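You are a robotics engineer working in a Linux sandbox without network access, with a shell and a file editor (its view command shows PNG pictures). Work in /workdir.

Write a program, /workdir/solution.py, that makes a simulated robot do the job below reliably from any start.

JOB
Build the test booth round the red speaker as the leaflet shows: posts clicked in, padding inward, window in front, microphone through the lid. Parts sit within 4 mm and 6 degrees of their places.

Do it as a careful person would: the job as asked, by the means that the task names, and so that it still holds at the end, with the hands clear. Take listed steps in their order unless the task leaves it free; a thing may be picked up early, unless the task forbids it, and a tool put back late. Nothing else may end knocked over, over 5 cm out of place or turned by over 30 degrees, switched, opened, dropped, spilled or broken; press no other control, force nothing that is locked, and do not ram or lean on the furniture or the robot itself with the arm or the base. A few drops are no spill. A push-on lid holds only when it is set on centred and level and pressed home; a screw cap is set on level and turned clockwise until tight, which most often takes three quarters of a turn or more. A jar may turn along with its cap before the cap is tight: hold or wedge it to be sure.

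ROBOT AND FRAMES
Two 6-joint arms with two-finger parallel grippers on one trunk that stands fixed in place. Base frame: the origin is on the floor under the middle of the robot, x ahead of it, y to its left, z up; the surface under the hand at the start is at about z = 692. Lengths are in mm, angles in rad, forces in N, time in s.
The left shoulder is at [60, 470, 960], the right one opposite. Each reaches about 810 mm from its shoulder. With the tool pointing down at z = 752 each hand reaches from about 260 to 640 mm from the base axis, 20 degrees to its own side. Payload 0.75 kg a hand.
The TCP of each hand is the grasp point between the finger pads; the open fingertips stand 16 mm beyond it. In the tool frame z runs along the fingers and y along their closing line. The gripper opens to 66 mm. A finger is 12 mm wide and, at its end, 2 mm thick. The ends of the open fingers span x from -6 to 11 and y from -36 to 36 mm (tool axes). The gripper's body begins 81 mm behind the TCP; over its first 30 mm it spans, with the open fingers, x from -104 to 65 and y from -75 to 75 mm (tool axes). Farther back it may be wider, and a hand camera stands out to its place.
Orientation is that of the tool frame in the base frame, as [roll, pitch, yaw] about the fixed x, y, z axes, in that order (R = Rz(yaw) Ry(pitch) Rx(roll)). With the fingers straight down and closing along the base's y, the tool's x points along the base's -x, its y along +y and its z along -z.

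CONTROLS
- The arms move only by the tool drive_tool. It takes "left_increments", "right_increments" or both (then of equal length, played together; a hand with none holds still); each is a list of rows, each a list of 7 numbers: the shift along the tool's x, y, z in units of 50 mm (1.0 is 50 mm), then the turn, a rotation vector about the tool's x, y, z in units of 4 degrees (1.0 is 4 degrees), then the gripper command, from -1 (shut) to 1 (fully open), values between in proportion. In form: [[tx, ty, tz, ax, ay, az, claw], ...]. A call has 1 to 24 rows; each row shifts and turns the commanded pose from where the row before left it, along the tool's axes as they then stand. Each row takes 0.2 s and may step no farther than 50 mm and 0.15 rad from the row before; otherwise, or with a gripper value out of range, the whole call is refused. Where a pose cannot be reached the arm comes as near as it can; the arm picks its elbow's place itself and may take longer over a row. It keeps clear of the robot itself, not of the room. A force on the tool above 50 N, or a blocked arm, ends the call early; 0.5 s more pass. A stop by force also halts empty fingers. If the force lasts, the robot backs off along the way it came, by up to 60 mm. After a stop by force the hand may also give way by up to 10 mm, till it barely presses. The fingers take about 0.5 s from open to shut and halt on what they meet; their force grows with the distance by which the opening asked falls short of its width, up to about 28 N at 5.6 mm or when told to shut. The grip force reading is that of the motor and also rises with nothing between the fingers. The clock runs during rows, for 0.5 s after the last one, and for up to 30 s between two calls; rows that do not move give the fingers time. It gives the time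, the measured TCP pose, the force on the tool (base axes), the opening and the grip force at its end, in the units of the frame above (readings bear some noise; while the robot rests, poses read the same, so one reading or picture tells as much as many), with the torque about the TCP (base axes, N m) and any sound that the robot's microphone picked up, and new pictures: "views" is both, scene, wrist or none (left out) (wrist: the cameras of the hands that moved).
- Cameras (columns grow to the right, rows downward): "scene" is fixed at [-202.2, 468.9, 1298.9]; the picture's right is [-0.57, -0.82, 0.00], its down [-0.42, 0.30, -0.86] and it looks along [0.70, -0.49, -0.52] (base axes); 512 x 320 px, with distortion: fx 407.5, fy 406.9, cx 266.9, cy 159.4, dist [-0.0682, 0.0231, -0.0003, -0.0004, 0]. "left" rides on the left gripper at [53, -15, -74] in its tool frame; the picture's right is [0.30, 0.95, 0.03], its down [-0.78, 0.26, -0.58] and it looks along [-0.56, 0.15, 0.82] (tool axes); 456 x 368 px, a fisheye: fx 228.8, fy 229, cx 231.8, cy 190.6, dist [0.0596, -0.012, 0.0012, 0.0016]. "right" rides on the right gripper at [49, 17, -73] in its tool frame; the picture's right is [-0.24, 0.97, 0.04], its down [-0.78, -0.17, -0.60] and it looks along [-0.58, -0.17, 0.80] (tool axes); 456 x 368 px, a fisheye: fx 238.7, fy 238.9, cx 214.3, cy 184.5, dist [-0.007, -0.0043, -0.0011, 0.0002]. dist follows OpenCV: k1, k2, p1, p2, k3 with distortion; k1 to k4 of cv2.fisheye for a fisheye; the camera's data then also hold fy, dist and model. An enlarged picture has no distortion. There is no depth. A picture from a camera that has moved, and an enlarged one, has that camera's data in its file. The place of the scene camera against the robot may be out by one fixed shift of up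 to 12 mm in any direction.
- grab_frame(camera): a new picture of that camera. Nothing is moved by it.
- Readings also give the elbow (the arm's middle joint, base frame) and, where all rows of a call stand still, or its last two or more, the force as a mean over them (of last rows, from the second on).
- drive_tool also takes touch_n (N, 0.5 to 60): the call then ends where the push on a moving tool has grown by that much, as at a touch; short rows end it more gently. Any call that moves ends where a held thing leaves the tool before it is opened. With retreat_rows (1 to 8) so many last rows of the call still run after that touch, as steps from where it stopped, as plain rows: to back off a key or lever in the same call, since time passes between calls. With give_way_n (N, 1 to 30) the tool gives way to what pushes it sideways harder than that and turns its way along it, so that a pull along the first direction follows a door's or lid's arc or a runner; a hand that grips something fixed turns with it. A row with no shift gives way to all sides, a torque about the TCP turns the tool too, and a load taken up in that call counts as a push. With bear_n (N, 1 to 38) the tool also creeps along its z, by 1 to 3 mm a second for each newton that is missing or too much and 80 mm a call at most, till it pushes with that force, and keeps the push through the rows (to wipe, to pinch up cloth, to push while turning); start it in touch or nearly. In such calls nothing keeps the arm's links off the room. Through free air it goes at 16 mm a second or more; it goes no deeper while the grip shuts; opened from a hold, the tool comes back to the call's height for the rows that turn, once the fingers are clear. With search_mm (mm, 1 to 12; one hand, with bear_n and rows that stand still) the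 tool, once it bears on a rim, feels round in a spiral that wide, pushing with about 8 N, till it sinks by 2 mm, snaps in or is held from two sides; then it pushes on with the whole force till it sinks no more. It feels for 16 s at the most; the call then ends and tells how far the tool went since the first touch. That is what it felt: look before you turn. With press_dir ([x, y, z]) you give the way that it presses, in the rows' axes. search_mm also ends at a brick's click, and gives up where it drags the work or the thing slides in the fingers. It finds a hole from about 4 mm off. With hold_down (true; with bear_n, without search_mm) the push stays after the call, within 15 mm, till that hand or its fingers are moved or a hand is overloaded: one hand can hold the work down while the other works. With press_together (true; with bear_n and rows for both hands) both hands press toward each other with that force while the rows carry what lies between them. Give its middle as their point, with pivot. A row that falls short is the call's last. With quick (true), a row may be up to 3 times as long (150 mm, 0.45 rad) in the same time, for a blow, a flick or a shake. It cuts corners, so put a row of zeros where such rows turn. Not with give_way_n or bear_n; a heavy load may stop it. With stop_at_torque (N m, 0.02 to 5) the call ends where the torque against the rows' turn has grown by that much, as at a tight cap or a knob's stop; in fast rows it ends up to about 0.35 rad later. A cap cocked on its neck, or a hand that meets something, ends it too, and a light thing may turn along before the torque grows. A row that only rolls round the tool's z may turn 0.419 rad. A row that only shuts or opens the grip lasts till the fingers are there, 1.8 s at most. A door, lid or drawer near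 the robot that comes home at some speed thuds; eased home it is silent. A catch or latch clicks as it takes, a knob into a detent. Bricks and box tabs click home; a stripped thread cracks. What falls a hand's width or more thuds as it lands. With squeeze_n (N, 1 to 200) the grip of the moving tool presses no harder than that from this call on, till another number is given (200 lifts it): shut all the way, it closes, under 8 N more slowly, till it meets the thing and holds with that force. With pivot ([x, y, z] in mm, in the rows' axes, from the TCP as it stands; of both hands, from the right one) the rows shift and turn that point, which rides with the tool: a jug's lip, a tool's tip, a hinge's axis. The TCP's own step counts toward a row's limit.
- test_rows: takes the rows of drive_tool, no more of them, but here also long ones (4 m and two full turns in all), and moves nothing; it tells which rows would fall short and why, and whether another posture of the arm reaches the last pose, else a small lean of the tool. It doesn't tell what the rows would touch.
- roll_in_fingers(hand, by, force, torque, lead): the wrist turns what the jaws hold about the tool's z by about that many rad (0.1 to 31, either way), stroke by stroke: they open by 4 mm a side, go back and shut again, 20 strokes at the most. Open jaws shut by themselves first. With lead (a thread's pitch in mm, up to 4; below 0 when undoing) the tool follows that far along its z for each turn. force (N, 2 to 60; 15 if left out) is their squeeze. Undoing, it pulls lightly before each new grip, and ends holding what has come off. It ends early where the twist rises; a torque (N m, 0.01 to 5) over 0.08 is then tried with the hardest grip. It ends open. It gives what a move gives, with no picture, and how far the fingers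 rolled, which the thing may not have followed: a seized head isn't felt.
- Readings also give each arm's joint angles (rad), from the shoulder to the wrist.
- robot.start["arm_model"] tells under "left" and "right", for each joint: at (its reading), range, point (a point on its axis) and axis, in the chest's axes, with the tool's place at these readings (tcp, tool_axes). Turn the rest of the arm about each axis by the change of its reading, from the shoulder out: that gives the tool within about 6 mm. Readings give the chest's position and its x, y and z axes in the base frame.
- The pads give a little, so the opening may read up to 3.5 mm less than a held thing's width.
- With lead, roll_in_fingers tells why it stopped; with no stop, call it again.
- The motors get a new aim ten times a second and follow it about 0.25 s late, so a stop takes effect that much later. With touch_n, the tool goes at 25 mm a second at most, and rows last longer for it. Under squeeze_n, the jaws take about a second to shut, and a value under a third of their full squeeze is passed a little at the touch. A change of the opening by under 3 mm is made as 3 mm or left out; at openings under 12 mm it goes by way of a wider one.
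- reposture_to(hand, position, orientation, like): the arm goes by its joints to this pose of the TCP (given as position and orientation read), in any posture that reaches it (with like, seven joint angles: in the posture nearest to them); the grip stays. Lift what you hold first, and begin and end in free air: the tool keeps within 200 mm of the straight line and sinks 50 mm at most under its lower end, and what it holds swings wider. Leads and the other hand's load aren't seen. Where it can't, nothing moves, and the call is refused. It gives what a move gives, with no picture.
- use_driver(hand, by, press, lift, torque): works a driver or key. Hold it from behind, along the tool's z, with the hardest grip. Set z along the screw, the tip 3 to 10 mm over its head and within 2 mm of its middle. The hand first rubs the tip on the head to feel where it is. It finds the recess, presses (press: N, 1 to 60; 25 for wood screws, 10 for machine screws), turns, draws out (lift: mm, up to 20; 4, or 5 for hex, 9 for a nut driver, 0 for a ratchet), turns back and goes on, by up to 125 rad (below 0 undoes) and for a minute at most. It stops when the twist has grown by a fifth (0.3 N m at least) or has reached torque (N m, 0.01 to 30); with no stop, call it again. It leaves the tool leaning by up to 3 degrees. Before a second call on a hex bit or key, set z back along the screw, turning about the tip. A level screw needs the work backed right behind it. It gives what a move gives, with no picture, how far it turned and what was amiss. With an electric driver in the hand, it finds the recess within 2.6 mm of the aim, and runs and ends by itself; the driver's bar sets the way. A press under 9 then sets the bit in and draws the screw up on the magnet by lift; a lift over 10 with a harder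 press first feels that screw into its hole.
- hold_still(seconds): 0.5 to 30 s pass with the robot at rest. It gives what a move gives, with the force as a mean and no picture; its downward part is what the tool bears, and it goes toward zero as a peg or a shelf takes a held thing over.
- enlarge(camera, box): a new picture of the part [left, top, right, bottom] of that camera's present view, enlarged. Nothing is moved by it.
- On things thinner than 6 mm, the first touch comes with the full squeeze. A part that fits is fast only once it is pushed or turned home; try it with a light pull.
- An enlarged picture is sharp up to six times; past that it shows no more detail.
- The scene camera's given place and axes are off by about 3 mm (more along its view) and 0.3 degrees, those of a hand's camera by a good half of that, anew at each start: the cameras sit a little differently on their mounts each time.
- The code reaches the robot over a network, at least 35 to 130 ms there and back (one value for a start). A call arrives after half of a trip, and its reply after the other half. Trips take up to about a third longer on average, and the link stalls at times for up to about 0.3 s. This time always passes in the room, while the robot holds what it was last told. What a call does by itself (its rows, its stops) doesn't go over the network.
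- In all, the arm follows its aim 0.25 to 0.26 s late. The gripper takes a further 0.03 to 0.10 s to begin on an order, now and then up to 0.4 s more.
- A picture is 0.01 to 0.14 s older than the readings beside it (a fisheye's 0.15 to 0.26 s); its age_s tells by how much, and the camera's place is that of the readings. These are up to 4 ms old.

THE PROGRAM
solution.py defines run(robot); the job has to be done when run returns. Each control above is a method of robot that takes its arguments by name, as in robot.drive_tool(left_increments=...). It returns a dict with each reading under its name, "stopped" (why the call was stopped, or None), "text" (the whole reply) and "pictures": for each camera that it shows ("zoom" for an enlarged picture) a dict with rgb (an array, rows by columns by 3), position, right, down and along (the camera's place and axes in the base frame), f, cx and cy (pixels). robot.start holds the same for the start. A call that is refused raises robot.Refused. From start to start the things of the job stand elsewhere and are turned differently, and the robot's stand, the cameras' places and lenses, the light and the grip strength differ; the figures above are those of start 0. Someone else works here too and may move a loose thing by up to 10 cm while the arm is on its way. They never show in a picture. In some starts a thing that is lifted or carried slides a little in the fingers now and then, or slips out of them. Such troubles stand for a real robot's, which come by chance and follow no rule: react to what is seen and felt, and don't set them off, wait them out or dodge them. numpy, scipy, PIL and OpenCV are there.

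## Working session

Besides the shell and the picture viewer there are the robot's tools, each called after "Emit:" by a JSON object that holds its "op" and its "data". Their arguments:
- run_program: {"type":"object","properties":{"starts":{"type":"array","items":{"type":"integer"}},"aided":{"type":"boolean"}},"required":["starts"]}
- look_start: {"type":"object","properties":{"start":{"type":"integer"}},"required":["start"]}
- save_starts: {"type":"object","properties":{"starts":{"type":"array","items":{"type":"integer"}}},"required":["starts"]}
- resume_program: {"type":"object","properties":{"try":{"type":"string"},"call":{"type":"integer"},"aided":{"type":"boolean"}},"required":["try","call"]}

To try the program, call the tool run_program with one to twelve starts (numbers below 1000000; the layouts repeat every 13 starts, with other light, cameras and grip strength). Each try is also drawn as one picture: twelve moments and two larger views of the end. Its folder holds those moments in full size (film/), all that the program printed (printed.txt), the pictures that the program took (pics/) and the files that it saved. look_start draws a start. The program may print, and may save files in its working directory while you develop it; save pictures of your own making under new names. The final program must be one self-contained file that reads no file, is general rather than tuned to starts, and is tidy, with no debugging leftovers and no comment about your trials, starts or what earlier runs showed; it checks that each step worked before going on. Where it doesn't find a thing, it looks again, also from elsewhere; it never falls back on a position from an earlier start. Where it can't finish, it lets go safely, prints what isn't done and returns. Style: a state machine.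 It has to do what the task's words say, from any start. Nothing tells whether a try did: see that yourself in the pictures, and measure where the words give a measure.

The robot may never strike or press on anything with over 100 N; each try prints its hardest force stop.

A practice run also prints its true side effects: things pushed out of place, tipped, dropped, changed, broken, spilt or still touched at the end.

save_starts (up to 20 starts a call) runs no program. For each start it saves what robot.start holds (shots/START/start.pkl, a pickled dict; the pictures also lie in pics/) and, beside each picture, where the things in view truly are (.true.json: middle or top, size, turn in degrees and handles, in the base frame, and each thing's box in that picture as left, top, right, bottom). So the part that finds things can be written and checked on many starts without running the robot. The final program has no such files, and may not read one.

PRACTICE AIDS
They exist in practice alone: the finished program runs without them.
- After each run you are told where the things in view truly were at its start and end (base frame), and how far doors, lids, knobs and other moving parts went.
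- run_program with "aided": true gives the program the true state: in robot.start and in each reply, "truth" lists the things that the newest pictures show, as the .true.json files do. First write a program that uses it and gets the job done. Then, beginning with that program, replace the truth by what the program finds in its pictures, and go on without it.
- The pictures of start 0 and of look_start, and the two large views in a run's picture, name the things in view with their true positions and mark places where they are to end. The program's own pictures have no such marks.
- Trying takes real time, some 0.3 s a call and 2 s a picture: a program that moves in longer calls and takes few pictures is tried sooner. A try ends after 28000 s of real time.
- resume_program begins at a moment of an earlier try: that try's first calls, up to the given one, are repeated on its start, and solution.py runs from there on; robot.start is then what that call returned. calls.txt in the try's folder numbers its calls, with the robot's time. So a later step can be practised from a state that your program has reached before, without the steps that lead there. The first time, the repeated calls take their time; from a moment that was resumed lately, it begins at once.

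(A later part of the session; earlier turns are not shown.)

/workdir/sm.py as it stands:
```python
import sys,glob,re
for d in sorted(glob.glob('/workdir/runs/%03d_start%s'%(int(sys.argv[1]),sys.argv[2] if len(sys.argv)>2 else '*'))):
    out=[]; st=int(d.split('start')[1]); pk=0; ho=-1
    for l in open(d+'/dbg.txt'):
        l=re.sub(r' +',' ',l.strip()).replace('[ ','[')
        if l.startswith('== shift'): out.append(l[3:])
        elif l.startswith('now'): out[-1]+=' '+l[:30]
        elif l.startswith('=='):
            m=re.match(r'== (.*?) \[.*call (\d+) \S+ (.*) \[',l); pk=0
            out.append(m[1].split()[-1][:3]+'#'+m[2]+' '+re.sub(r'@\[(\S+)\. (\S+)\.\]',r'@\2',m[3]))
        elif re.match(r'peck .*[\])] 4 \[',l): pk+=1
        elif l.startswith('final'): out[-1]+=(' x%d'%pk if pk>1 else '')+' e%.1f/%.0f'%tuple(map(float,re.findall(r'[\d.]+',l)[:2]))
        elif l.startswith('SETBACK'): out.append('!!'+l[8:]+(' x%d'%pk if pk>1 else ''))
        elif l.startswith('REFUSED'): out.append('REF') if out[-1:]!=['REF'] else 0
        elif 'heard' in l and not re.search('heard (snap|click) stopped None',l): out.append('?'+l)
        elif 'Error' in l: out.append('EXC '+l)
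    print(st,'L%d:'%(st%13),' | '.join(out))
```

```bash
cd /workdir && cat src/d_belief.py src/e_fit.py; cat exp/lib1.py exp/lib2.py exp/lib3.py exp/e11.py
```

```text
# ---------------------------------------------------------------- what is known of the scene

# Which of the size factors stretch a thing's x, y and z.
KIT, PAPER, FIXED = [0, 0, 1], [2, 2, 3], [5, 5, 5]


class Belief:
    """All uncertain quantities, six numbers to each member, with one covariance (mm, degrees, percent)."""

    def __init__(self):
        self.members, self.covariance = [], np.zeros((0, 0))
        self.size = Offsets(self, (5, 7, 4, 5, 0, 0))
        self.size.local = np.array([-4.0, 0, -5, -3, 0, 0])

    @property
    def scale(self):
        return 1 + self.size.local[KIT] / 100

    def add(self, member):
        self.members.append(member)
        self.covariance = block_diag(self.covariance, np.zeros((6, 6)))
        return slice(len(self.covariance) - 6, len(self.covariance))

    def saved(self):
        return [member.local for member in self.members], self.covariance.copy()

    def restore(self, saved):
        for member, local in zip(self.members, saved[0]):
            member.local = local
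        self.covariance = np.pad(saved[1], (0, len(self.covariance) - len(saved[1])))


class Offsets:
    """Six uncertain numbers."""

    def __init__(self, belief, spread):
        self.belief, self.local = belief, np.zeros(6)
        self.rows = belief.add(self)
        self.doubt(spread)

    def nudged(self, start, change):
        return start + change

    def doubt(self, spread, afresh=False, about=None):
        """Adds a spread, taken along the axes of the frame `about` (as seen from this member) if one is given."""
        covariance = self.belief.covariance
        if afresh:
            covariance[self.rows] = covariance[:, self.rows] = 0
        ways = np.diag(np.asarray(spread, float))
        if about is not None:
            ways = ways @ twists_of(about) / (1, 1, 1, DEG, DEG, DEG)
        covariance[self.rows, self.rows] += ways.T @ ways

    def spread(self):
        return np.sqrt(np.abs(np.diag(self.belief.covariance)[self.rows]))


class Node(Offsets):
    """An uncertain frame that may carry a shape. `local` is its place on its parent, counted from `seat`."""

    def __init__(self, belief, shape=None, parent=None, local=None, spread=(0,) * 6, seat=(0, 0, 0), factors=KIT):
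        super().__init__(belief, spread)
        self.shape, self.factors = shape, factors
        self.parent, self.seat = parent, np.asarray(seat, float)
        self.local = np.eye(4) if local is None else local

    @property
    def scale(self):
        return 1 + self.belief.size.local[self.factors] / 100

    def put(self, parent, local, spread, seat=(0, 0, 0), about=None):
        self.parent, self.local, self.seat = parent, local, np.asarray(seat, float)
        self.doubt(spread, True, about)

    @contextlib.contextmanager
    def imagined_at(self, frame):
        kept = self.local
        self.local = kept @ inv(self.world()) @ frame
        try:
            yield
        finally:
            self.local = kept

    def count_from(self, yaw):
        """Turns the frame about its z; what is known of its place stays."""
        covariance, turn = self.belief.covariance, np.kron(np.eye(2), rot(Z * yaw))
        self.local = self.local @ upright((0, 0, 0), yaw)
        covariance[self.rows] = turn.T @ covariance[self.rows]
        covariance[:, self.rows] = covariance[:, self.rows] @ turn

    def nudged(self, start, change):
        return start @ pose(change[:3], rot(change[3:] * DEG))

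    def world(self):
        own = shifted(self.local, self.seat * self.scale)
        return own if self.parent is None else self.parent.world() @ own

    def at(self, point=(0, 0, 0)):
        """Where a point given in kit units lies in the base frame."""
        return apply(self.world(), np.asarray(point, float) * self.scale)

    def motions(self):
        """The members that this frame's place depends on, each with its six twists in the base frame."""
        return [(self, twists_of(self.world()))] + ([] if self.parent is None else self.parent.motions())


def twists_of(frame):
    """Rows of speed at the origin and spin: for 1 mm along, then 1 degree about, each axis of the frame."""
    axes = frame[:3, :3].T
    return np.block([[axes, np.zeros((3, 3))], [np.cross(frame[:3, 3], axes) * DEG, axes * DEG]])


# ---------------------------------------------------------------- fitting shapes to pictures

class Marks:
    """Points on the edges that one picture shows, each in the frame of its own part."""

    def __init__(self, picture, parts, screens, spacing):
        self.picture, self.parts = picture, parts
        to_camera = inv(picture.camera.world())
        rows = [np.zeros((0, 14))]
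        for index, part in enumerate(parts):
            found = self._facing(part.shape, to_camera @ part.world(), part.scale, spacing)
            rows.append(np.column_stack([found, np.full(len(found), index)]))
        self.keep(np.concatenate(rows))
        points = self.in_camera()
        shown = (points[:, 2] > 20) & picture.inside(picture.project(points))
        self.in_view = shown.sum() / max(len(shown), 1)
        self.keep(self.rows[shown][~hidden(points[shown], to_camera, {*parts, *screens})])

    def keep(self, rows):
        self.rows = rows
        self.points, self.tangents, self.outward, self.tints = (rows[:, k:k + 3] for k in (0, 3, 6, 9))
        self.edge, self.owner = rows[:, 12].astype(int), rows[:, 13].astype(int)

    def _facing(self, shape, to_camera, scale, spacing):
        eye = inv(to_camera)[:3, 3]
        edges = list(shape.edges)
        for radius, foot, top, tint in shape.drums:
            gap = math.hypot(eye[0], eye[1]) / scale[0]
            for sign in (-1, 1) if gap > 1.2 * radius else ():
                angle = math.atan2(eye[1], eye[0]) + sign * math.acos(radius / gap)
                out = np.array([math.cos(angle), math.sin(angle), 0])
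                toward = unit(eye * (1, 1, 0) / scale[0] - out * radius)
                edges.append(np.concatenate([out * radius + Z * foot, out * radius + Z * top, toward,
                                             unit(out - 0.01 * toward), (99, 99), tint, tint]))
        edges = np.array(edges)
        a, b = edges[:, :3], edges[:, 3:6]
        focal = self.picture.f[0]
        sweep = np.linalg.norm(unit(a * scale - eye) - unit(b * scale - eye), axis=1) * focal
        taken = (sweep > 1.3) & (np.arange(len(edges)) % np.ceil(3.5 / (sweep + 0.01)) == 0)
        counts = (taken * np.clip(np.round(sweep / spacing), 1, 60)).astype(int)
        number = np.repeat(np.arange(len(edges)), counts)
        share = (np.arange(len(number)) - np.repeat(np.cumsum(counts) - counts, counts) + 0.5) / counts[number]
        e = edges[number]
        points = e[:, :3] + share[:, None] * (e[:, 3:6] - e[:, :3])
        sight = eye - points * scale
        spread = focal / (sight ** 2).sum(1)
        first = (sight * e[:, 6:9]).sum(1) * e[:, 12] * spread
        second = (sight * e[:, 9:12]).sum(1) * e[:, 13] * spread
        crease = (first > 0) & (second > 0)
        clear = np.where(crease, np.minimum(first, second) > 3, np.maximum(first, second) > 0)
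        outward = np.where((first > 0)[:, None], e[:, 9:12], e[:, 6:9])
        outward = np.where(crease[:, None], outward, outward + np.where(
            (np.maximum(first, second) < 20)[:, None], e[:, 6:9] + e[:, 9:12], 0))
        tints = np.where(crease[:, None], e[:, 17:20], e[:, 14:17])
        return np.column_stack([points, unit(e[:, 3:6] - e[:, :3]), outward, tints, number])[clear]

    def in_camera(self, offsets=0.0):
        to_camera = inv(self.picture.camera.world())
        points = self.points + offsets
        for index, part in enumerate(self.parts):
            own = self.owner == index
            points[..., own, :] = apply(to_camera @ part.world(), points[..., own, :] * part.scale)
        return points

    def in_picture(self):
        """Pixels of the marks and the unit normals that point out of their edges."""
        nudges = 0.2 * np.array([0 * self.points, self.tangents, self.outward])
        pixels, along, out = self.picture.project(self.in_camera(nudges))
        normals = unit(along - pixels)[:, ::-1] * (1, -1)
        return pixels, normals * np.where(((out - pixels) * normals).sum(1) < 0, -1, 1)[:, None]

    def rates(self):
        """How the pixels change with each number of the belief."""
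        camera, project = self.picture.camera, self.picture.project
        size, frame, points = camera.belief.size, camera.world(), self.in_camera()
        pixels = project(points)
        by_shift = (project(points + 0.01 * frame[:3, None, :3]) - pixels).transpose(1, 2, 0) * 100
        by_twist = np.concatenate([by_shift, np.cross(apply(frame, points)[:, None], by_shift)], -1)
        rates = np.zeros((len(points), 2, len(camera.belief.covariance)))
        for member, twists in camera.motions():
            rates[:, :, member.rows] -= by_twist @ twists.T
        for index, part in enumerate(self.parts):
            own = self.owner == index
            for member, twists in part.motions():
                rates[own, :, member.rows] += by_twist[own] @ twists.T
        kept = size.local
        for k in {factor for part in self.parts for factor in part.factors}:
            size.local = kept + 0.01 * np.eye(6)[k]
            rates[:, :, size.rows.start + k] = (project(self.in_camera()) - pixels) * 100
        size.local = kept
        return rates


def hidden(points, to_camera, nodes):
    """Which points, given in a camera's frame, lie behind a solid of these nodes."""
    out = np.zeros(len(points), bool)
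    for node in (node for node in nodes if node.shape.solids):
        to_node = inv(to_camera @ node.world())
        eye = to_node[:3, 3] / node.scale
        rays = apply(to_node, points) / node.scale - eye
        middle, radius = node.shape.ball()
        near = np.flatnonzero(np.linalg.norm(np.cross(unit(rays), middle - eye), axis=1) < radius)
        for _, normals, offsets in node.shape.solids if len(near) else ():
            speed = rays[near] @ normals.T
            speed[np.abs(speed) < 1e-9] = 1e-9
            reach = (offsets - 0.06 - normals @ eye) / speed
            enter = np.where(speed < 0, reach, 0).max(1, initial=0)
            leave = np.where(speed > 0, reach, 1).min(1, initial=1)
            out[near] |= enter < leave
    return out


def strength(steps, tints):
    """0 to 1: how much colour steps (inside less outside) look like edges of these tints."""
    size = np.sqrt(np.einsum("...k,...k->...", steps, steps))
    signed = np.einsum("...k,...k->...", steps, tints)
    value = np.maximum(np.where(np.any(tints != 0, axis=-1), signed, 0.6 * size) - 0.02, 0)
    return value / (value + 0.12)


class Fit:
    """Changes the belief, within its spread, until the parts' edges lie on those in the pictures."""

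    def __init__(self, pictures, parts, screens):
        self.pictures, self.parts, self.screens = pictures, list(parts), screens
        self.belief = self.parts[0].belief
        self.start = self.belief.saved()
        values, vectors = np.linalg.eigh(self.belief.covariance)
        self.basis = vectors[:, values > 1e-9] * np.sqrt(values[values > 1e-9])
        self.state = np.zeros(self.basis.shape[1])
        self.normal = np.eye(len(self.state))
        self.marks, self.agreed, self.owner = [], np.zeros(0, bool), np.zeros(0, int)

    def set(self, state):
        self.state = state
        change = self.basis @ state
        for member, start in zip(self.belief.members, self.start[0]):
            member.local = member.nudged(start, change[member.rows])

    def accept(self):
        self.set(self.state)
        self.belief.covariance = self.basis @ np.linalg.solve(self.normal, self.basis.T)

    def _marks(self, spacing):
        return [m for m in (Marks(p, self.parts, self.screens, spacing) for p in self.pictures) if len(m.rows)]

    def _linear(self, marks):
        """Pixels, normals and the pixels' change with the state over all pictures, and each picture's rows."""
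        pixels, normals = (np.concatenate(column) for column in zip(*(m.in_picture() for m in marks)))
        rates = np.concatenate([m.rates() for m in marks])
        ends = np.cumsum([0] + [len(m.rows) for m in marks])
        return (pixels, normals, (rates.reshape(2 * len(pixels), -1) @ self.basis).reshape(len(pixels), 2, -1),
                [slice(a, b) for a, b in zip(ends, ends[1:])])

    def search(self, tries=600):
        """Coarse match: draws states from the expected spread and narrows in on the best."""
        marks = self._marks(14)
        if not marks:
            return self
        total = sum(len(m.rows) for m in marks)
        for m in marks:
            m.keep(m.rows[RANDOM.permutation(len(m.rows))[:math.ceil(len(m.rows) * 130 / total)]])
        pixels, normals, rates, spans = self._linear(marks)
        flat = rates.reshape(2 * len(pixels), -1)
        gains, ways = (a[..., -8:] for a in np.linalg.eigh(flat.T @ flat / len(pixels)))
        gains, rates, origin = np.sqrt(np.maximum(gains, 1e-9)), rates @ ways, self.state @ ways

        def merit(states, blur):
            places = pixels[:, None] + (rates @ states.T).transpose(0, 2, 1)
            score = sum(likeness(m.picture, blur, places[s], normals[s], m.tints) for m, s in zip(marks, spans))
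            return score / len(pixels) - 0.004 * ((states + origin) ** 2 * np.minimum(gains / 3, 1)).sum(1)

        states = RANDOM.normal(size=(3 * tries, len(gains))) * np.where(gains > gains.max() / 8, 1.15, 0.4)
        states[0] = 0
        blur = min(BLURS, key=lambda b: abs(b - gains.max() / 5))
        for blur in BLURS[BLURS.index(blur):]:
            best = states[np.argsort(-merit(states, blur))[:tries // 30]]
            scatter = np.minimum(0.9 * blur / gains, 0.5) * RANDOM.uniform(0.2, 1.2, (tries, 1))
            states = np.concatenate([best, np.resize(best, scatter.shape) + RANDOM.normal(size=scatter.shape) * scatter])
        self.set(self.state + ways @ best[0])
        return self

    def refine(self, reaches=(6, 3, 2)):
        """Fine match: least squares on the edge found beside each mark, with a shrinking reach in pixels."""
        for reach in reaches:
            self.marks = self._marks(7)
            if not self.marks:
                self.agreed, self.owner = self.agreed[:0], self.owner[:0]
                break
            pixels, normals, rates, spans = self._linear(self.marks)
            found = [edges_beside(m.picture, pixels[s], normals[s], m.tints, reach) for m, s in zip(self.marks, spans)]
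            offsets, trust = (np.concatenate(column) for column in zip(*found))
            group = np.unique(np.concatenate([(k * 50 + m.owner) * 1000 + m.edge for k, m in enumerate(self.marks)]),
                              return_inverse=True)[1]
            rates = np.einsum("ni,nik->nk", normals, rates)
            step = np.zeros(len(self.state))
            for width in np.geomspace(reach, max(0.6, reach / 4), 5):
                weights = trust / (1 + ((offsets - rates @ step) / width) ** 2) ** 2
                weights = weights / (0.3 + 0.1 * np.bincount(group, weights)[group])
                self.normal = rates.T @ (rates * weights[:, None]) + np.eye(len(step))
                step = np.linalg.solve(self.normal, rates.T @ (weights * offsets) - self.state)
            self.set(self.state + step)
            self.agreed = (np.abs(offsets - rates @ step) < 1.2) & (trust > 0.15)
            self.owner = np.concatenate([m.owner for m in self.marks])
        return self

    def match(self, part=None):
        """Share of the visible edges that the pictures confirm; low where few of them are in view."""
        agreed = self.agreed if part is None else self.agreed[self.owner == self.parts.index(part)]
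        return agreed.sum() / max(len(agreed), 16)

    def merit(self):
        return (self.match() + self.match(self.parts[0])) / 2 - 0.002 * self.state @ self.state


def likeness(picture, blur, places, normals, tints):
    """For each trial (second axis of `places`), how many marks lie on a fitting edge of the blurred picture."""
    across, down = (sample(s, places, cv2.BORDER_CONSTANT) for s in picture.slopes(blur))
    nx, ny = normals.astype(np.float32).T[:, :, None, None]
    steps, along = -(across * nx + down * ny), across * ny - down * nx
    power = np.einsum("nck,nck->nc", steps, steps)
    aligned = power / (power + 3 * np.einsum("nck,nck->nc", along, along) + 1e-6)
    return (strength(steps, tints[:, None].astype(np.float32)) * aligned).sum(0)


def edges_beside(picture, pixels, normals, tints, reach):
    """Distance along each normal to the likeliest edge, and that edge's strength."""
    span = np.arange(-reach - 3, reach + 3.1, 0.5)
    line = pixels[:, None] + span[None, :, None] * normals[:, None]
    along = (normals[:, ::-1] * (1, -1))[:, None]
    profile = sum(sample(picture.rgb, line + along * k) for k in (-2, -1, 0, 1, 2)) / 5
    logs = np.log(profile + 12)
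    score = strength(1.25 * (logs[:, :-4] - logs[:, 4:]), tints[:, None])
    peak = (score[:, 4:-4] >= score[:, 3:-5]) & (score[:, 4:-4] >= score[:, 5:-3])
    score = score[:, 4:-4] * peak
    best = np.argmax(score * np.exp(-0.5 * (span[6:-6] / reach) ** 2), 1)
    rows = np.arange(len(pixels))[:, None]
    near = best[:, None] + 6 + np.arange(-4, 5)
    rise = profile[rows, near - 1] - profile[rows, near + 1]
    rise = np.einsum("nsk,nk->ns", rise, rise[:, 3:6].sum(1))
    rise = np.maximum(rise - 0.4 * rise[:, 3:6].max(1, keepdims=True), 0) + 1e-9
    return (rise * span[near]).sum(1) / rise.sum(1), score[rows[:, 0], best]

import pickle, time, traceback
np.set_printoptions(precision=2,suppress=True,linewidth=170)
class Log:
    def __init__(s,robot):
        s.r=robot; s.start=robot.start; s.Refused=robot.Refused; s.f=open('log.pkl','wb'); s.truth={}; s.put(('start',{},s.pack(robot.start))); s.n=0
    def put(s,x): pickle.dump(x,s.f); s.f.flush()
    def pack(s,r):
        r=dict(r); r['pictures']={c:dict(p,rgb=cv2.imencode('.png',p['rgb'])[1]) for c,p in r.get('pictures',{}).items()}
        if 'truth' in r: s.last_truth=r['truth']
        return r
    def __getattr__(s,n):
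        f=getattr(s.r,n)
        def g(**k):
            try: r=f(**k)
            except s.Refused as e: s.note('refused',(n,k,str(e))); P('REFUSED',n,s.n,str(e)[:200]); raise
            s.n+=1; s.put((n,k,s.pack(r)))
            if r.get('heard') or r.get('stopped'): P('  call',s.n,'heard',r.get('heard'),'stopped',r.get('stopped'))
            return r
        return g
    def note(s,name,v): s.put(('note',name,v))
def things(T,name): return [t for t in T if t['name']==name]
def run(robot):
    try: main(Log(robot))
    except Exception as e: P(traceback.format_exc()); print('EXC',repr(e))
def true_scale(T):
    g=lambda n:[t for t in T if t['name']==n][0]['size']
    s=(g('booth base')[0]+g('wall rack')[0]+g('wall rack')[1]+g('clear window')[0]+g('sample block')[0])/(190+240+280+120+90)
    h=(g('corner post')[2]+g('clear window')[2]+g('measuring microphone')[2]+g('red speaker')[2])/(115+100+96+48)
    return np.array([s,s,h])
def draw(fit,k=0,text=None):
    m=fit.marks[k]; a=sum(len(x.rows) for x in fit.marks[:k]); ok=fit.agreed[a:a+len(m.rows)]
    im=np.ascontiguousarray(m.picture.rgb[:,:,::-1].astype(np.uint8))
    for p,o in zip(m.in_picture()[0],ok):
        cv2.circle(im,tuple(np.round(p*16).astype(int)),13,(0,255,255) if o else (255,0,255),-1,cv2.LINE_AA,4)
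    if text: cv2.putText(im,text,(3,im.shape[0]-8),0,0.45,(0,0,0),3); cv2.putText(im,text,(3,im.shape[0]-8),0,0.45,(255,255,255),1)
    return im
FITS=[0]
_locate=Bench.locate
def nameof(t): return getattr(getattr(t,'kind',None),'name',getattr(t,'name','?'))
def locate(self,things,pictures,*a,**k):
    t=time.process_time(); before=things[0].world(); ok=_locate(self,things,pictures,*a,**k); f=self.fit; FITS[0]+=1
    sv=self.belief.saved(); f.set(f.state); D=inv(before)@things[0].world()
    txt='%s %.2f/%d all %.2f chi %.0f'%(nameof(things[0]),f.match(things[0]),(f.owner==0).sum(),f.match(),f.state@f.state)
    for i in range(len(f.marks)): cv2.imwrite('f%03d_%d.jpg'%(FITS[0],i),draw(f,i,txt))
    if not f.marks: cv2.imwrite('f%03d_0.jpg'%FITS[0],pictures[0].rgb[:,:,::-1].astype(np.uint8))
    self.belief.restore(sv)
    P('  fit',FITS[0],'ok' if ok else 'FAILED',txt,D[:3,3].round(1),(rotvec(D[:3,:3])/DEG).round(1),'call',self.arms[0].robot.n)
    return ok
Bench.locate=locate
DBG=open('dbg.txt','w')
def P(*a): print(*a,file=DBG,flush=True)
def offs(part,pl,turn):
    D=inv(pl.world())@part.world()@inv(turn); return np.r_[D[:3,3],rotvec(D[:3,:3])/DEG].round(1)
def seed(b,T,rng):
    sc=true_scale(T); B=b.belief; parts=[]
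    tb=things(T,'booth base')[0]; z0=tb['foot_top_z'][0]
    b.table.put(None,pose((0,0,z0)),(0,0,3,0,0,0))
    for t in sorted(T,key=lambda t:t['name']!='wall rack'):
        n=t['name']; c=np.array(t['centre']); y=t['yaw']*DEG
        at=lambda yy=0: upright([c[0],c[1],0],y+yy); sp=(2,2,.5,.1,.1,1.5)
        if n=='booth base': o=b.base=Node(B,base_shape(),b.table,at(),(3,3,0,0,0,1),(0,0,BASE_HIGH)); o.name='base'
        elif n=='wall rack': o=b.rack=Node(B,slab_shape(RACK_HIGH),b.table,at(np.pi/2),(3,3,0,0,0,1),(0,0,RACK_HIGH)); o.name='rack'
        elif n=='lid board': o=b.board=Node(B,slab_shape(BOARD_HIGH),b.table,at(np.pi/2),(3,3,0,0,0,1),(0,0,BOARD_HIGH))
        elif n=='test booth leaflet': o=Node(B,bulk_shape((4,230),0,305),b.table,at(np.pi/2)@pose((-100*sc[0],0,0),about_y(30*DEG)))
        else:
            K,z={'sample block':(BLOCK,7),'red speaker':(SPEAKER,7),'booth lid':(LID,7),'measuring microphone':(MICROPHONE,7),'corner post':(POST,26),'clear window':(WINDOW,3.6),'padded wall':(WALL,3.6)}[n]
            loc=at() if K is not WALL else at(np.pi)@pose([0,-6*sc[0]-1.7,0],rot(-X*t['tilt']*DEG))
            if K in(POST,WALL,WINDOW): o=Part(B,K,b.rack,inv(b.rack.local)@loc,sp if K is POST else (2,2,.5,.7,.1,1.5),(0,0,z-RACK_HIGH))
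            else: o=Part(B,K,b.table,loc,sp,(0,0,z))
            parts.append(o)
        b.things.append(o)
    return parts
def layout_of(robot):
    return [t for t in LAY.values() if all(any(np.abs(np.subtract(w['centre'],u['centre'])[:2]).max()<3 for w in things(t,u['name'])) for u in robot.start['truth'] if things(t,u['name']))][0]
def describe(p): return '%.1f '%p.cost+' '.join('%s%d@%s'%(h.arm.side[0].upper(),round(np.arctan2(-h.grasp.axes[2,0],-h.grasp.axes[2,2])/DEG),h.grasp.point[[0,2]].round()) for h in p.holds)
class _Pk(pickle.Pickler):
    def persistent_id(s,o):
        if isinstance(o,Log): return 'robot'
        if isinstance(o,type) and globals().get(o.__name__) is o and o.__module__==Log.__module__: return o.__name__
        if isinstance(o,Kind): return [k for k,v in globals().items() if v is o][0]
def dump(name,obj):
    with open(name,'wb') as f: _Pk(f,protocol=1).dump(obj)
_seek=Scout.seek
def seek(self,group,camera,picture,area,rests=None,**k):
    FITS[0]+=1; picture.known_slopes={}; rgb=picture.rgb; picture.rgb=rgb.astype(np.uint8); f0=self.bench.__dict__.pop('fit',None)
    dump('s%03d.pkl'%FITS[0],(self,group,picture,area,rests)); picture.rgb=rgb
    t=time.process_time(); ok=_seek(self,group,camera,picture,area,rests,**k); f=getattr(self.bench,'fit',None)
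    txt='seek %s none'%nameof(group[0])
    if f is not None and f.marks:
        sv=self.belief.saved(); f.set(f.state)
        txt='seek %s %.2f/%d all %.2f chi %.0f'%(nameof(group[0]),f.match(group[0]),(f.owner==0).sum(),f.match(),f.state@f.state)
        cv2.imwrite('f%03d_0.jpg'%FITS[0],draw(f,0,txt)); self.belief.restore(sv)
    else: cv2.imwrite('f%03d_0.jpg'%FITS[0],picture.rgb[:,:,::-1].astype(np.uint8))
    P('  seek',FITS[0],'found' if ok else 'FAILED',txt,group[0].at().round(),round(yaw_of(group[0].world())/DEG),'%.1fs'%(time.process_time()-t),'call',self.bench.arms[0].robot.n)
    return ok
Scout.seek=seek
def compare(b):
    base=[t for t in b.things if nameof(t)=='base'][0]
    T=min(LAY.values(),key=lambda T:norm((things(T,'booth base')[0]['centre']-base.at())*(1,1,.3))); sc=true_scale(T)
    N={'base':'booth base','rack':'wall rack','board':'lid board','sample block':'sample block','speaker':'red speaker','lid':'booth lid','microphone':'measuring microphone','post':'corner post','window':'clear window','padded wall':'padded wall','leaflet':'test booth leaflet'}
    P('  truesize',sc[1:]*100-100); out=[]; d0=(base.at()-things(T,'booth base')[0]['centre'])[:2]
    for t in b.things:
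        n=nameof(t)
        if n in N and things(T,N[n]):
            c=t.at(t.shape.ball()[0]); u=min(things(T,N[n]),key=lambda u:norm(u['centre']-c)); d=norm((c-u['centre'])[:2]-d0)
            y=wrap(yaw_of(t.world())/DEG-u['yaw']-{'rack':90,'board':90,'leaflet':90,'padded wall':180}.get(n,0),360 if n=='base' else 360/len(t.kind.turns))*(not t.kind.round)
            P('  cmp',n,round(d,1),round(y,1),'' if t.parent is b.table else apply(inv(t.parent.world()),t.at())/t.scale)
            if d>(35 if n=='leaflet' else 4) or abs(y)>3: out.append('%s %.0f %.0f'%(n,d,y))
        elif n=='holder': P('  cmp holder',apply(inv(t.parent.world()),t.at())/t.scale)
    print('survey',b.arms[0].robot.n,'cpu %.0f'%time.process_time(),len(b.things),d0.round(),(b.belief.scale-sc)[1:]*100,out)
def main(robot):
    Job(robot).run(); print('cpu %.0f'%time.process_time())
```

```bash
cd /workdir && python3 sm.py 22 | cut -c1-1500; ls runs/022_start54 | head -20; ls runs/022_start54 | wc -l
```

```text
53 L1: blo#104 R30@10 x5 e1.2/1 | spe#194 R-10@32 e2.0/0 | pos#233 R0@72 e0.9/0 | pos#276 R0@72 e0.8/0 | pos#320 R0@72 x2 e0.7/0 | pos#374 R10@72 e0.8/0 | wal#417 R10@85 e0.5/0 | wal#468 R40@88 e0.6/1 | wal#516 R20@86 e1.0/1 | win#563 R10@73 e1.1/0 | lid#610 R0@25 e0.9/0 | mic#649 R-10@84 e1.8/0
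54 L2: blo#107 R10@8 e0.4/1 | spe#144 R10@32 e2.1/0 | pos#184 L30@72 e1.6/2 | pos#223 L50@92 e0.8/0 | pos#260 R50@92 e0.5/0 | pos#298 L10@72 x4 e3.2/0 | !!the post is not in its place 373 x4 | pos#383 R10@72 | !!the post slipped 404 | pos#419 R10@72 | !!the base is not where it was 439 | ?call 448 heard None stopped stopped (right hand): the arm was blocked; the commanded pose is now the measured one | !!the right arm was stopped: stopped (right hand): the arm was blocked; the commanded pose is now the measured one 448 | ?call 458 heard None stopped stopped (right hand): the arm was blocked; the commanded pose is now the measured one | !!the right arm was stopped: stopped (right hand): the arm was blocked; the commanded pose is now the measured one 458 | ?call 463 heard None stopped stopped in row 4 (right hand): the force on the tool passed its limit at 50 N (the readings are from after the stop); the commanded pose is now the measured one | !!the right arm was stopped: stopped in row 4 (right hand): the force on the tool passed its limit at 50 N (the readings are from after the stop); the commanded pose is now the measured one 463 | ?call 468 heard None stopped stopped in row 4 (right hand): the force on the tool passed its limit at 50 N (the readings are from after the stop); the commanded pose is now the measured one | !!the right arm was stopped: stopped in row 4 (right hand): the force on the tool passed its limit at 50 N (the readings are from after the stop); the comm
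55 L3: blo#112 R30@10 e1.2/0 | spe#152 R30@32 e5.3/0 | !!the speaker is not in its place 190 | spe#199 L30@32 e1.0/0 | pos#236 L10@72 e1.8/1 | pos#281 L30@92 e1.6/0 | pos#332 L30@72 e0.7/0 | pos#371 R40@92 e1.2/1 | pos#412 L0@72 x2 e6.2/1 | !!the post is not in its place 463 x2 | pos#474 L10@72 | !!the base is not where it was 495 | ?call 505 heard None stopped stopped (left hand): the arm was blocked; the commanded pose is now the measured one | !!the left arm was stopped: stopped (left hand): the arm was blocked; the commanded pose is now the measured one 505 | ?call 515 heard None stopped stopped in row 4 (left hand): the force on the tool passed its limit at 50 N (the readings are from after the stop); the commanded pose is now the measured one | !!the left arm was stopped: stopped in row 4 (left hand): the force on the tool passed its limit at 50 N (the readings are from after the stop); the commanded pose is now the measured one 515 | ?call 523 heard None stopped stopped in row 4 (left hand): the force on the tool passed its limit at 50 N (the readings are from after the stop); the commanded pose is now the measured one | !!the left arm was stopped: stopped in row 4 (left hand): the force on the tool passed its limit at 50 N (the readings are from after the stop); the commanded pose is now the measured one 523 | ?call 534 heard None stopped stopped in row 4 (left hand): the force on the tool passed its limit at 50 N (the readings are from after the stop); the commanded 
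57 L5: blo#104 R10@8 e0.5/1 | spe#142 R10@32 e2.0/1 | pos#183 L40@92 e1.9/1 | pos#221 R50@72 x4 e0.7/0 | pos#292 R60@72 e0.5/0 | pos#336 R40@72 e0.6/0 | pos#375 L30@72 e0.8/0 | wal#416 L80@90 R20@86 e0.8/0 | wal#484 L70@90 R20@86 x2 e0.8/1 | shift rack window left [-1.32 0.01] 10.050393681382525 now [-3.94 -6.15 0.23] 6.06105 | shift base post left [-37.01 -16.5 ] -10.105045167963535 now [-9.67 0.07 -0.09] -0.5845 | wal#615 L50@89 R50@89 e1.2/0 | win#682 L60@78 R30@76 | !!the right arm does not reach 844 x4 x5 e0.7/0 | lid#926 R20@25 e0.7/0 | mic#967 R20@70 e1.9/1
58 L6: blo#103 R10@8 e0.7/1 | spe#140 R0@32 e0.6/0 | pos#181 L40@72 e1.7/0 | pos#222 R20@72 e0.8/0 | pos#261 R30@72 e0.7/0 | pos#302 R0@72 e0.7/0 | pos#343 L40@72 e0.5/1 | wal#387 L40@88 R50@89 e1.2/1 | wal#453 L60@90 R0@84 e0.7/1 | wal#524 L80@90 R20@86 e1.0/1 | win#594 R40@76 | !!the window does not show in the hand 624 | !!the window does not show in the hand 644 | !!the window does not show in the hand 659 | !!the window does not show in the hand 673 | !!the window does not show in the hand 686 | !!the window does not show in the hand 700 | !!the window does not show in the hand 713 | !!the window does not show in the hand 726 | !!the window does not show in the hand 739 | !!the window does not show in the hand 752
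59 L7: blo#105 R10@8 x2 e1.1/1 | spe#156 R10@32 e1.8/0 | pos#193 L40@92 x2 e0.8/0 | pos#241 L30@92 R70@32 e0.7/1 | pos#302 R40@92 e0.8/0 | pos#349 R30@72 e0.7/0 | wal#389 L80@90 R20@86 | !!the fingers missed the padded wall 400 | wal#417 L80@90 R20@86 e0.3/1 | wal#490 L70@90 R20@86 e0.5/0 | shift base post left [-36.61 -16.04] -19.969630816709792 now [-10.27 6.52 -0.12] -4.501 | shift base post left [-25.07 -23. ] -15.498689470430458 now [-12.26 7.66 0.26] -4.7752 | shift base post left [-23.08 -24.14] -15.224779231306247 now [-13.19 5.3 0.07] -6.33710 | shift base post left [-22.16 -21.78] -13.662890691462767 now [-14.44 2.39 0.58] -5.3688 | shift base post left [-20.91 -18.87] -14.631175164474953 now [-14.27 8.94 -0.01] -94.94 | wal#714 L70@90 R20@86 | !!the padded wall does not go in 906 x15 | !!the padded wall does not go in 1075 x30 x31 e0.7/0 | !!the padded wall is not in its place 1141 x31
63 L11: blo#107 R10@8 e0.8/1 | spe#147 R0@32 e1.5/0 | pos#185 R50@72 e0.7/1 | pos#225 R10@72 e0.7/0 | pos#266 R20@72 e0.9/0 | pos#306 R60@92 L-140@12 R10@72 e1.1/1 | wal#388 R50@89 e0.6/0 | wal#435 L60@90 R0@84 | !!the fingers missed the padded wall 464 e0.7/1 | wal#533 L60@90 R0@84 e1.0/1 | win#603 R30@76 e0.8/0 | lid#651 R0@25 e1.0/0 | mic#690 R0@70 e2.2/0
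64 L12: blo#117 R10@8 x2 e0.8/0 | spe#164 R0@32 e2.3/1 | pos#201 R70@92 e1.5/0 | pos#241 R40@72 x2 e1.3/0 | pos#292 R30@72 e1.3/0 | pos#330 R10@72 e0.9/0 | wal#369 R50@89 e0.7/1 | wal#417 L60@90 R0@84 e1.4/0 | wal#487 L80@90 R20@86 e0.9/0 | win#557 R40@76 | !!the window does not show in the hand 595 x2 e0.8/1 | lid#641 R0@25 e1.3/0 | mic#680 R10@84 | !!the microphone does not show in its place 724 | mic#737 R10@84 e3.7/1 | !!the microphone is not in its place 781 | mic#789 R10@84 | !!the microphone does not go in 1108 x15 x19 e4.2/1 | !!the microphone is not in its place 1206 x19 | mic#1214 R10@84 | !!the microphone does not go in 1559 x15 | !!the microphone does not go in 1898 x30 | !!the microphone does not go in 2244 x45 x46 e0.6/0 | !!the microphone is not in its place 2280 x46
calls.txt
dbg.txt
f001_0.jpg
f002_0.jpg
f003_0.jpg
f004_0.jpg
f005_0.jpg
f006_0.jpg
f007_0.jpg
f008_0.jpg
f009_0.jpg
f010_0.jpg
f011_0.jpg
f012_0.jpg
f013_0.jpg
f014_0.jpg
f015_0.jpg
f016_0.jpg
f017_0.jpg
f018_0.jpg
179
```

```bash
cd /workdir && sed -n 1,229p src/c_shapes.py | sed -n 95,229p
```

```text
            self.rim(circle(radius), top, 1, (radius, top - foot), tint, crease)
        if footed:
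            self.rim(circle(radius), foot, -1, (radius, top - foot), tint, crease)
        self.drums.append((radius, foot, top, tint))
        self.solid([(*p, z) for p in circle(radius * 0.99, 12) for z in (foot, top)])
        self.bulk(0.9 * radius, foot, top)


def circle(radius, sides=24):
    angles = np.arange(sides) * 2 * math.pi / sides
    return np.stack([np.cos(angles), np.sin(angles)], 1) * radius * (1.006 if sides == 24 else 1)


def base_shape():
    """Origin in the middle of the top face, x along the pocket."""
    shape = Shape()
    shape.prism(CORNERS * BASE_HALF, -BASE_SIDE, 0, DARK, LIGHT)
    for corner in CORNERS:
        shape.rim(corner * SOCKET_AT + CORNERS * SOCKET_HALF, 0, 1, (20, 60), LIGHT, LIGHT, hole=True)
    shape.rim(CORNERS * POCKET_HALF, 0, 1, (20, POCKET_DEEP), -np.array(ORANGE), LIGHT, hole=True)
    for sign in (-1, 1):
        shape.cuboid((sign * POCKET_HALF[0], -BASE_HALF, -BASE_HIGH), (sign * BASE_HALF, BASE_HALF, 0))
        shape.cuboid((-BASE_HALF, sign * POCKET_HALF[1], -BASE_HIGH), (BASE_HALF, sign * BASE_HALF, 0))
    shape.bulk(BASE_HALF, -BASE_HIGH, 0)
    return shape


def block_shape():
    shape = Shape()
    shape.box(BLOCK_HALF, 0, BLOCK_HIGH, ANY)
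    return shape


def speaker_shape():
    shape = Shape()
    shape.drum(SPEAKER_RADIUS, 0, SPEAKER_HIGH, RED)
    return shape


def post_shape():
    """Origin at the shoulder above the peg."""
    shape = Shape()
    h, c, s = POST_HALF, POST_CORE, POST_SLOT
    quarter = np.array([(h, -s), (c, -s), (c, s), (h, s), (h, h)])
    shape.prism(np.concatenate([quarter @ rot(Z * k * math.pi / 2)[:2, :2].T for k in range(4)]),
                0, POST_HIGH, ANY, across=h - s)
    shape.cuboid((-c, -c, 0), (c, c, POST_HIGH))
    for corner in CORNERS:
        shape.cuboid((*corner * s, 0), (*corner * h, POST_HIGH))
    shape.bulk(h, 0, POST_HIGH)
    shape.box((PEG_HALF, PEG_HALF), -PEG_LONG, 0, ANY)
    return shape


def pane_shape(padded):
    """Origin in the middle of the lower edge, x along it, the padding toward +y."""
    shape = Shape()
    half = (WALL_HALF, WALL_THICK / 2)
    if padded:
        shape.box(half, 0, WALL_HIGH, GREEN)
        shape.cuboid((-PAD_HALF - 1, half[1], PAD_FOOT - 1), (PAD_HALF + 1, half[1] + PAD_THICK + 1, PAD_TOP + 1))
        shape.bulk((PAD_HALF, PAD_THICK / 2), PAD_FOOT, PAD_TOP, (0, half[1] + PAD_THICK / 2))
    else:
        shape.prism(CORNERS * half, 0, WALL_HIGH, ANY, across=WALL_THICK)
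        shape.bulk(half, 0, WALL_HIGH)
    return shape


def lid_shape():
    shape = Shape()
    shape.box((LID_HALF, LID_HALF), 0, LID_HIGH, GREEN, LIGHT)
    shape.drum(COLLAR_RADIUS, LID_HIGH, COLLAR_TOP, DARK)
    shape.rim(circle(BORE_RADIUS), COLLAR_TOP, 1, (9, 60), LIGHT, LIGHT, hole=True)
    return shape


def microphone_shape():
    """Origin at the tip of the stem."""
    shape = Shape()
    shape.drum(STEM_RADIUS, 0, STEM_LONG, ANY, topped=False)
    shape.drum(MIC_RADIUS, STEM_LONG, CAP_FOOT, ANY, topped=False)
    shape.rim(circle(MIC_RADIUS), CAP_FOOT, 1, (0.01, 60), ANY, ANY)
    shape.rim(circle(CAP_RADIUS), MIC_HIGH, 1, (CAP_RADIUS, 60), ANY, ANY)
    return shape


def slab_shape(high):
    """The rack or the board: origin in the middle of the top face, x along the row of posts."""
    shape = Shape()
    shape.box(RACK_HALF, -high, 0, WOOD)
    return shape


def holder_shape():
    shape = Shape()
    shape.drum(HOLDER_RADIUS, 0, HOLDER_HIGH, ANY)
    shape.rim(circle(STEM_RADIUS + 0.8), HOLDER_HIGH, 1, (9, 60), LIGHT, LIGHT, hole=True)
    return shape


def leaflet_shape():
    """Origin in the middle of the dark square on the sheet, z up the sheet, x through it."""
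    shape = Shape()
    square, tint = np.column_stack([np.zeros(4), CORNERS * LEAFLET_SQUARE]), np.multiply(DARK, 0.08)
    for a, b in zip(square, np.roll(square, -1, 0)):
        shape.edge(a, b, -X, unit(a + b), (99, 0), tint, tint)
    shape.cuboid((1, LEAFLET_ASIDE - LEAFLET_HALF, LEAFLET_FOOT), (4, LEAFLET_ASIDE + LEAFLET_HALF, LEAFLET_TOP))
    shape.bulk((6, LEAFLET_HALF + 8), LEAFLET_FOOT + 6, LEAFLET_TOP, (2, LEAFLET_ASIDE))
    return shape


def hand_shape(opening):
    """What a hand may hide, in the tool frame."""
    shape = Shape()
    for sign in (-1, 1):
        shape.solid([(side * x, sign * (opening / 2 + y), z) for z, x, thick in ((18, 7.5, 4), (-45, 31, 22), (-58, 36, 23))
                     for side in (-1, 1) for y in (-1, thick)])
        shape.cuboid((-25, sign * opening / 2, -58), (25, sign * (opening / 2 + 22), -81))
    shape.cuboid((-24, -77, -110), (26, 77, -80))
    shape.cuboid((-32, -38, -230), (32, 38, -110))
    shape.cuboid((-125, -30, -155), (-32, 30, -110))
    return shape


def hand_balls(opening, camera):
    """Balls (x, y, z, radius) that fill a hand, in the tool frame; those of the fingers come first."""
    finger = ((4.5, 2, 15, 3), (6, 3, 6, 4.5), (8.5, 4.5, -6, 6), (11, 6.5, -18, 8), (14, 8.5, -32, 10),
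              (21, 10, -53, 13), (6, 10, -50, 12), (13, 10, -72, 14))
    balls = [(side * x, sign * (opening / 2 + y), z, r) for x, y, z, r in finger for side in (-1, 1) for sign in (-1, 1)]
    balls += [(0, y, -98, 25) for y in (-58, -30, 0, 30, 58)] + [(24, y, -106, 15) for y in (-55, -20, 20, 55)]
    balls += [(*camera + (7, 0, -9), 17), (0, 0, -138, 42), (0, 0, -185, 44), (-50, 0, -135, 20), (-95, 0, -133, 38)]
    return np.array(balls, float)


FINGER_BALLS = 32
```

```bash
cd /workdir && sed -n 1,32p src/c_shapes.py; awk '/== post/{n++} n==4' runs/022_start54/dbg.txt | cut -c1-170 | head -60
```

```text
# ---------------------------------------------------------------- shapes of the parts
# Proportions of the kit. Its true size is these times a width and a height factor found in the pictures.

BASE_HALF, BASE_HIGH, BASE_SIDE = 95.0, 24.1, 22.8
SOCKET_AT, SOCKET_HALF = 66.1, 7.4
POCKET_HALF, POCKET_DEEP = (45.9, 28.85), 5.0
BLOCK_HALF, BLOCK_HIGH = (44.8, 27.8), 14.8
SPEAKER_RADIUS, SPEAKER_HIGH = 24.8, 48.0
POST_HALF, POST_CORE, POST_SLOT, POST_HIGH = 9.9, 4.72, 3.26, 101.7
PEG_HALF, PEG_LONG = 6.5, 13.0
WALL_HALF, WALL_THICK, WALL_HIGH = 59.6, 4.8, 100.0
PAD_HALF, PAD_THICK, PAD_FOOT, PAD_TOP = 48.0, 12.0, 24.0, 82.0
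LID_HALF, LID_HIGH, COLLAR_RADIUS, COLLAR_TOP, BORE_RADIUS = 80.35, 10.9, 16.8, 35.0, 7.5
MIC_RADIUS, MIC_HIGH, STEM_RADIUS, STEM_LONG = 10.9, 96.2, 6.1, 46.2
CAP_RADIUS, CAP_FOOT = 9.0, 92.0
RACK_HALF, RACK_HIGH, RACK_FLOOR = (140.25, 120.2), 25.7, 3.6
RACK_ROW, POST_LINE, PANE_LINE = (-100.0, -34.0, 32.0, 98.0), -75.0, 50.0
BOARD_HIGH, HOLDER_RADIUS, HOLDER_HIGH = 7.0, 16.0, 28.3
LABEL_HALF = 60.0
LEAFLET_SQUARE, LEAFLET_HALF, LEAFLET_ASIDE, LEAFLET_FOOT, LEAFLET_TOP = 36.5, 225.0, 107.0, -43.0, 262.0

CORNERS = np.array([(-1, -1), (1, -1), (1, 1), (-1, 1)], float)

# How log colour changes from outside an edge to inside it; ANY takes every change.
ANY = (0.0, 0.0, 0.0)
DARK = (-0.45, -0.4, -0.3)
LIGHT = (0.4, 0.4, 0.35)
GREEN = (-1.0, 1.1, -0.15)
RED = (0.9, -0.8, -0.1)
ORANGE = (1.0, -0.3, -0.5)
WOOD = (0.8, 0.1, -1.0)
== post [-66.1  66.1   0. ] call 298 0.1 L10@[ 0. 72.] [-7.54 -5.52]
  fit 87 ok post 0.93/256 all 0.93 chi 1 [-0.6 -0.2  0.1] [ 0.  -0.  -0.2] call 303
  fit 88 ok post 0.69/255 all 0.62 chi 43 [-1.4  0.9 -0. ] [0.  0.  0.2] call 306
   grasp [-0.03 -0.17 -0.39]
  fit 89 ok post 0.87/122 all 0.87 chi 13 [ 1.6 -1.6  1.1] [-0.  -1.5  0.5] call 316
 then 0.1 L10@[ 0. 72.]
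  fit 90 ok base 0.88/281 all 0.87 chi 8 [-0.1 -0.3  0.1] [ 0. -0.  0.] call 320
  fit 91 ok post 0.94/88 all 0.94 chi 1 [-0.1  0.2  0.6] [ 0.1  0.1 -0.1] call 320
   seen [-1.3  0.2 25.7  0.3  0.1 -0.4] [25.69 25.79 25.67 25.77]
   peck (0, 0) 4 [ 0.5 -1.8 12.6 -0.2  0.   0.1] 12.3 [ 5.1 -5.7  9.2]
   peck (0, 0) 7 [ 0.8 -2.2 12.6 -0.3 -0.1  0.1] 12.3 [ 5.1 -6.8 10.7]
  fit 92 ok base 0.88/268 all 0.86 chi 7 [ 0.5 -0.2  0. ] [ 0. -0.  0.] call 327
  fit 93 ok post 0.93/106 all 0.93 chi 1 [0.  0.1 0.1] [ 0.1  0.1 -0. ] call 327
   seen [ 0.3 -2.  12.6 -0.2  0.1  0.1] [12.69 12.62 12.67 12.6 ]
  fit 94 ok base 0.66/280 all 0.76 chi 9 [ 0.1 -0.   0.1] [ 0.  -0.  -0.1] call 330
  fit 95 ok post 0.90/88 all 0.90 chi 1 [-0.1  0.3 -0.1] [ 0.2  0.1 -0.1] call 330
   seen [ 0.5  0.3 24.8  0.3  0.1  0.5] [24.8  24.89 24.78 24.87]
   peck (0, 0) 4 [ 0.7 -1.8 12.5 -0.5 -0.1  0.1] 12.3 [ 6.6 -8.5 10.1]
   peck (0, 0) 7 [ 1.8 -4.3 12.7 -0.9 -0.4  0.1] 12.3 [-2.2  4.2  7.7]
  fit 96 ok base 0.86/269 all 0.87 chi 10 [0.1 0.1 0. ] [-0.  -0.   0.1] call 337
  fit 97 ok post 0.94/106 all 0.94 chi 2 [ 0.2 -0.3  0. ] [0.  0.1 0.1] call 337
   seen [ 1.5 -3.8 12.4 -0.9 -0.3  0.1] [12.46 12.18 12.55 12.27]
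  fit 98 ok base 0.60/280 all 0.69 chi 5 [-0.2 -0.   0. ] [ 0.  0. -0.] call 340
  fit 99 ok post 0.87/89 all 0.87 chi 2 [-0.1  0.2 -0.2] [ 0.   0.1 -0. ] call 340
   seen [ 0.4  0.9 22.2  0.3  0.2  0.4] [22.21 22.31 22.13 22.24]
   peck (0, 0) 4 [ 0.8 -0.2 11.8 -0.  -0.2 -0. ] 12.3 [-1.4  2.1  1.5]
   peck (0, 0) 7 [ 1.7 -0.4 11.2 -0.1 -0.4 -0.1] 12.3 [ 1.6 -1.5  5.1]
  fit 100 ok base 0.87/269 all 0.87 chi 12 [ 0.2  0.  -0. ] [ 0.  -0.   0.1] call 353
  fit 101 ok post 0.93/98 all 0.93 chi 2 [-0.1  0.3  0.3] [ 0.1  0.1 -0.1] call 353
   seen [ 1.2 -1.  12.2 -0.1 -0.4 -0.4] [12.16 12.12 12.27 12.24]
  fit 102 ok base 0.66/277 all 0.77 chi 10 [-0.3 -0.1  0. ] [ 0.  -0.  -0.1] call 356
  fit 103 ok post 0.88/85 all 0.88 chi 2 [-0.1 -0.  -0.1] [-0.   0.1 -0. ] call 356
   seen [-0.4 -0.  26.9  0.1  0.2  0.2] [26.93 26.95 26.86 26.88]
   peck [0.7 0. ] 4 [ 0.4  0.1  9.1 -0.1  0.   0. ] 12.3 [-10.7  12.3   1.3]
  fit 104 ok base 0.88/265 all 0.88 chi 14 [ 0.2  0.1 -0.1] [ 0.  -0.   0.1] call 362
  fit 105 ok post 0.91/102 all 0.91 chi 0 [-0.1 -0.   0.1] [-0.1  0.  -0. ] call 362
   seen [ 0.1 -0.2  9.9 -0.2 -0.   0. ] [9.94 9.87 9.94 9.87]
   down [ 0.8 -0.4  2.2 -0.2 -0.1  0. ] [-9.1 11.1  4.2]
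  call 364 heard snap stopped None
   press 6 [ 0.5  0.3  1.4 -0.  -0.1  0. ] [-6.1  7.4  7.7] True
  fit 106 ok post 0.89/284 all 0.82 chi 28 [0.3 0.1 1.7] [-0.2 -0.2 -0.1] call 373
 final [3.24 0.31] [0.54 0.47 3.16]
SETBACK the post is not in its place 373
```

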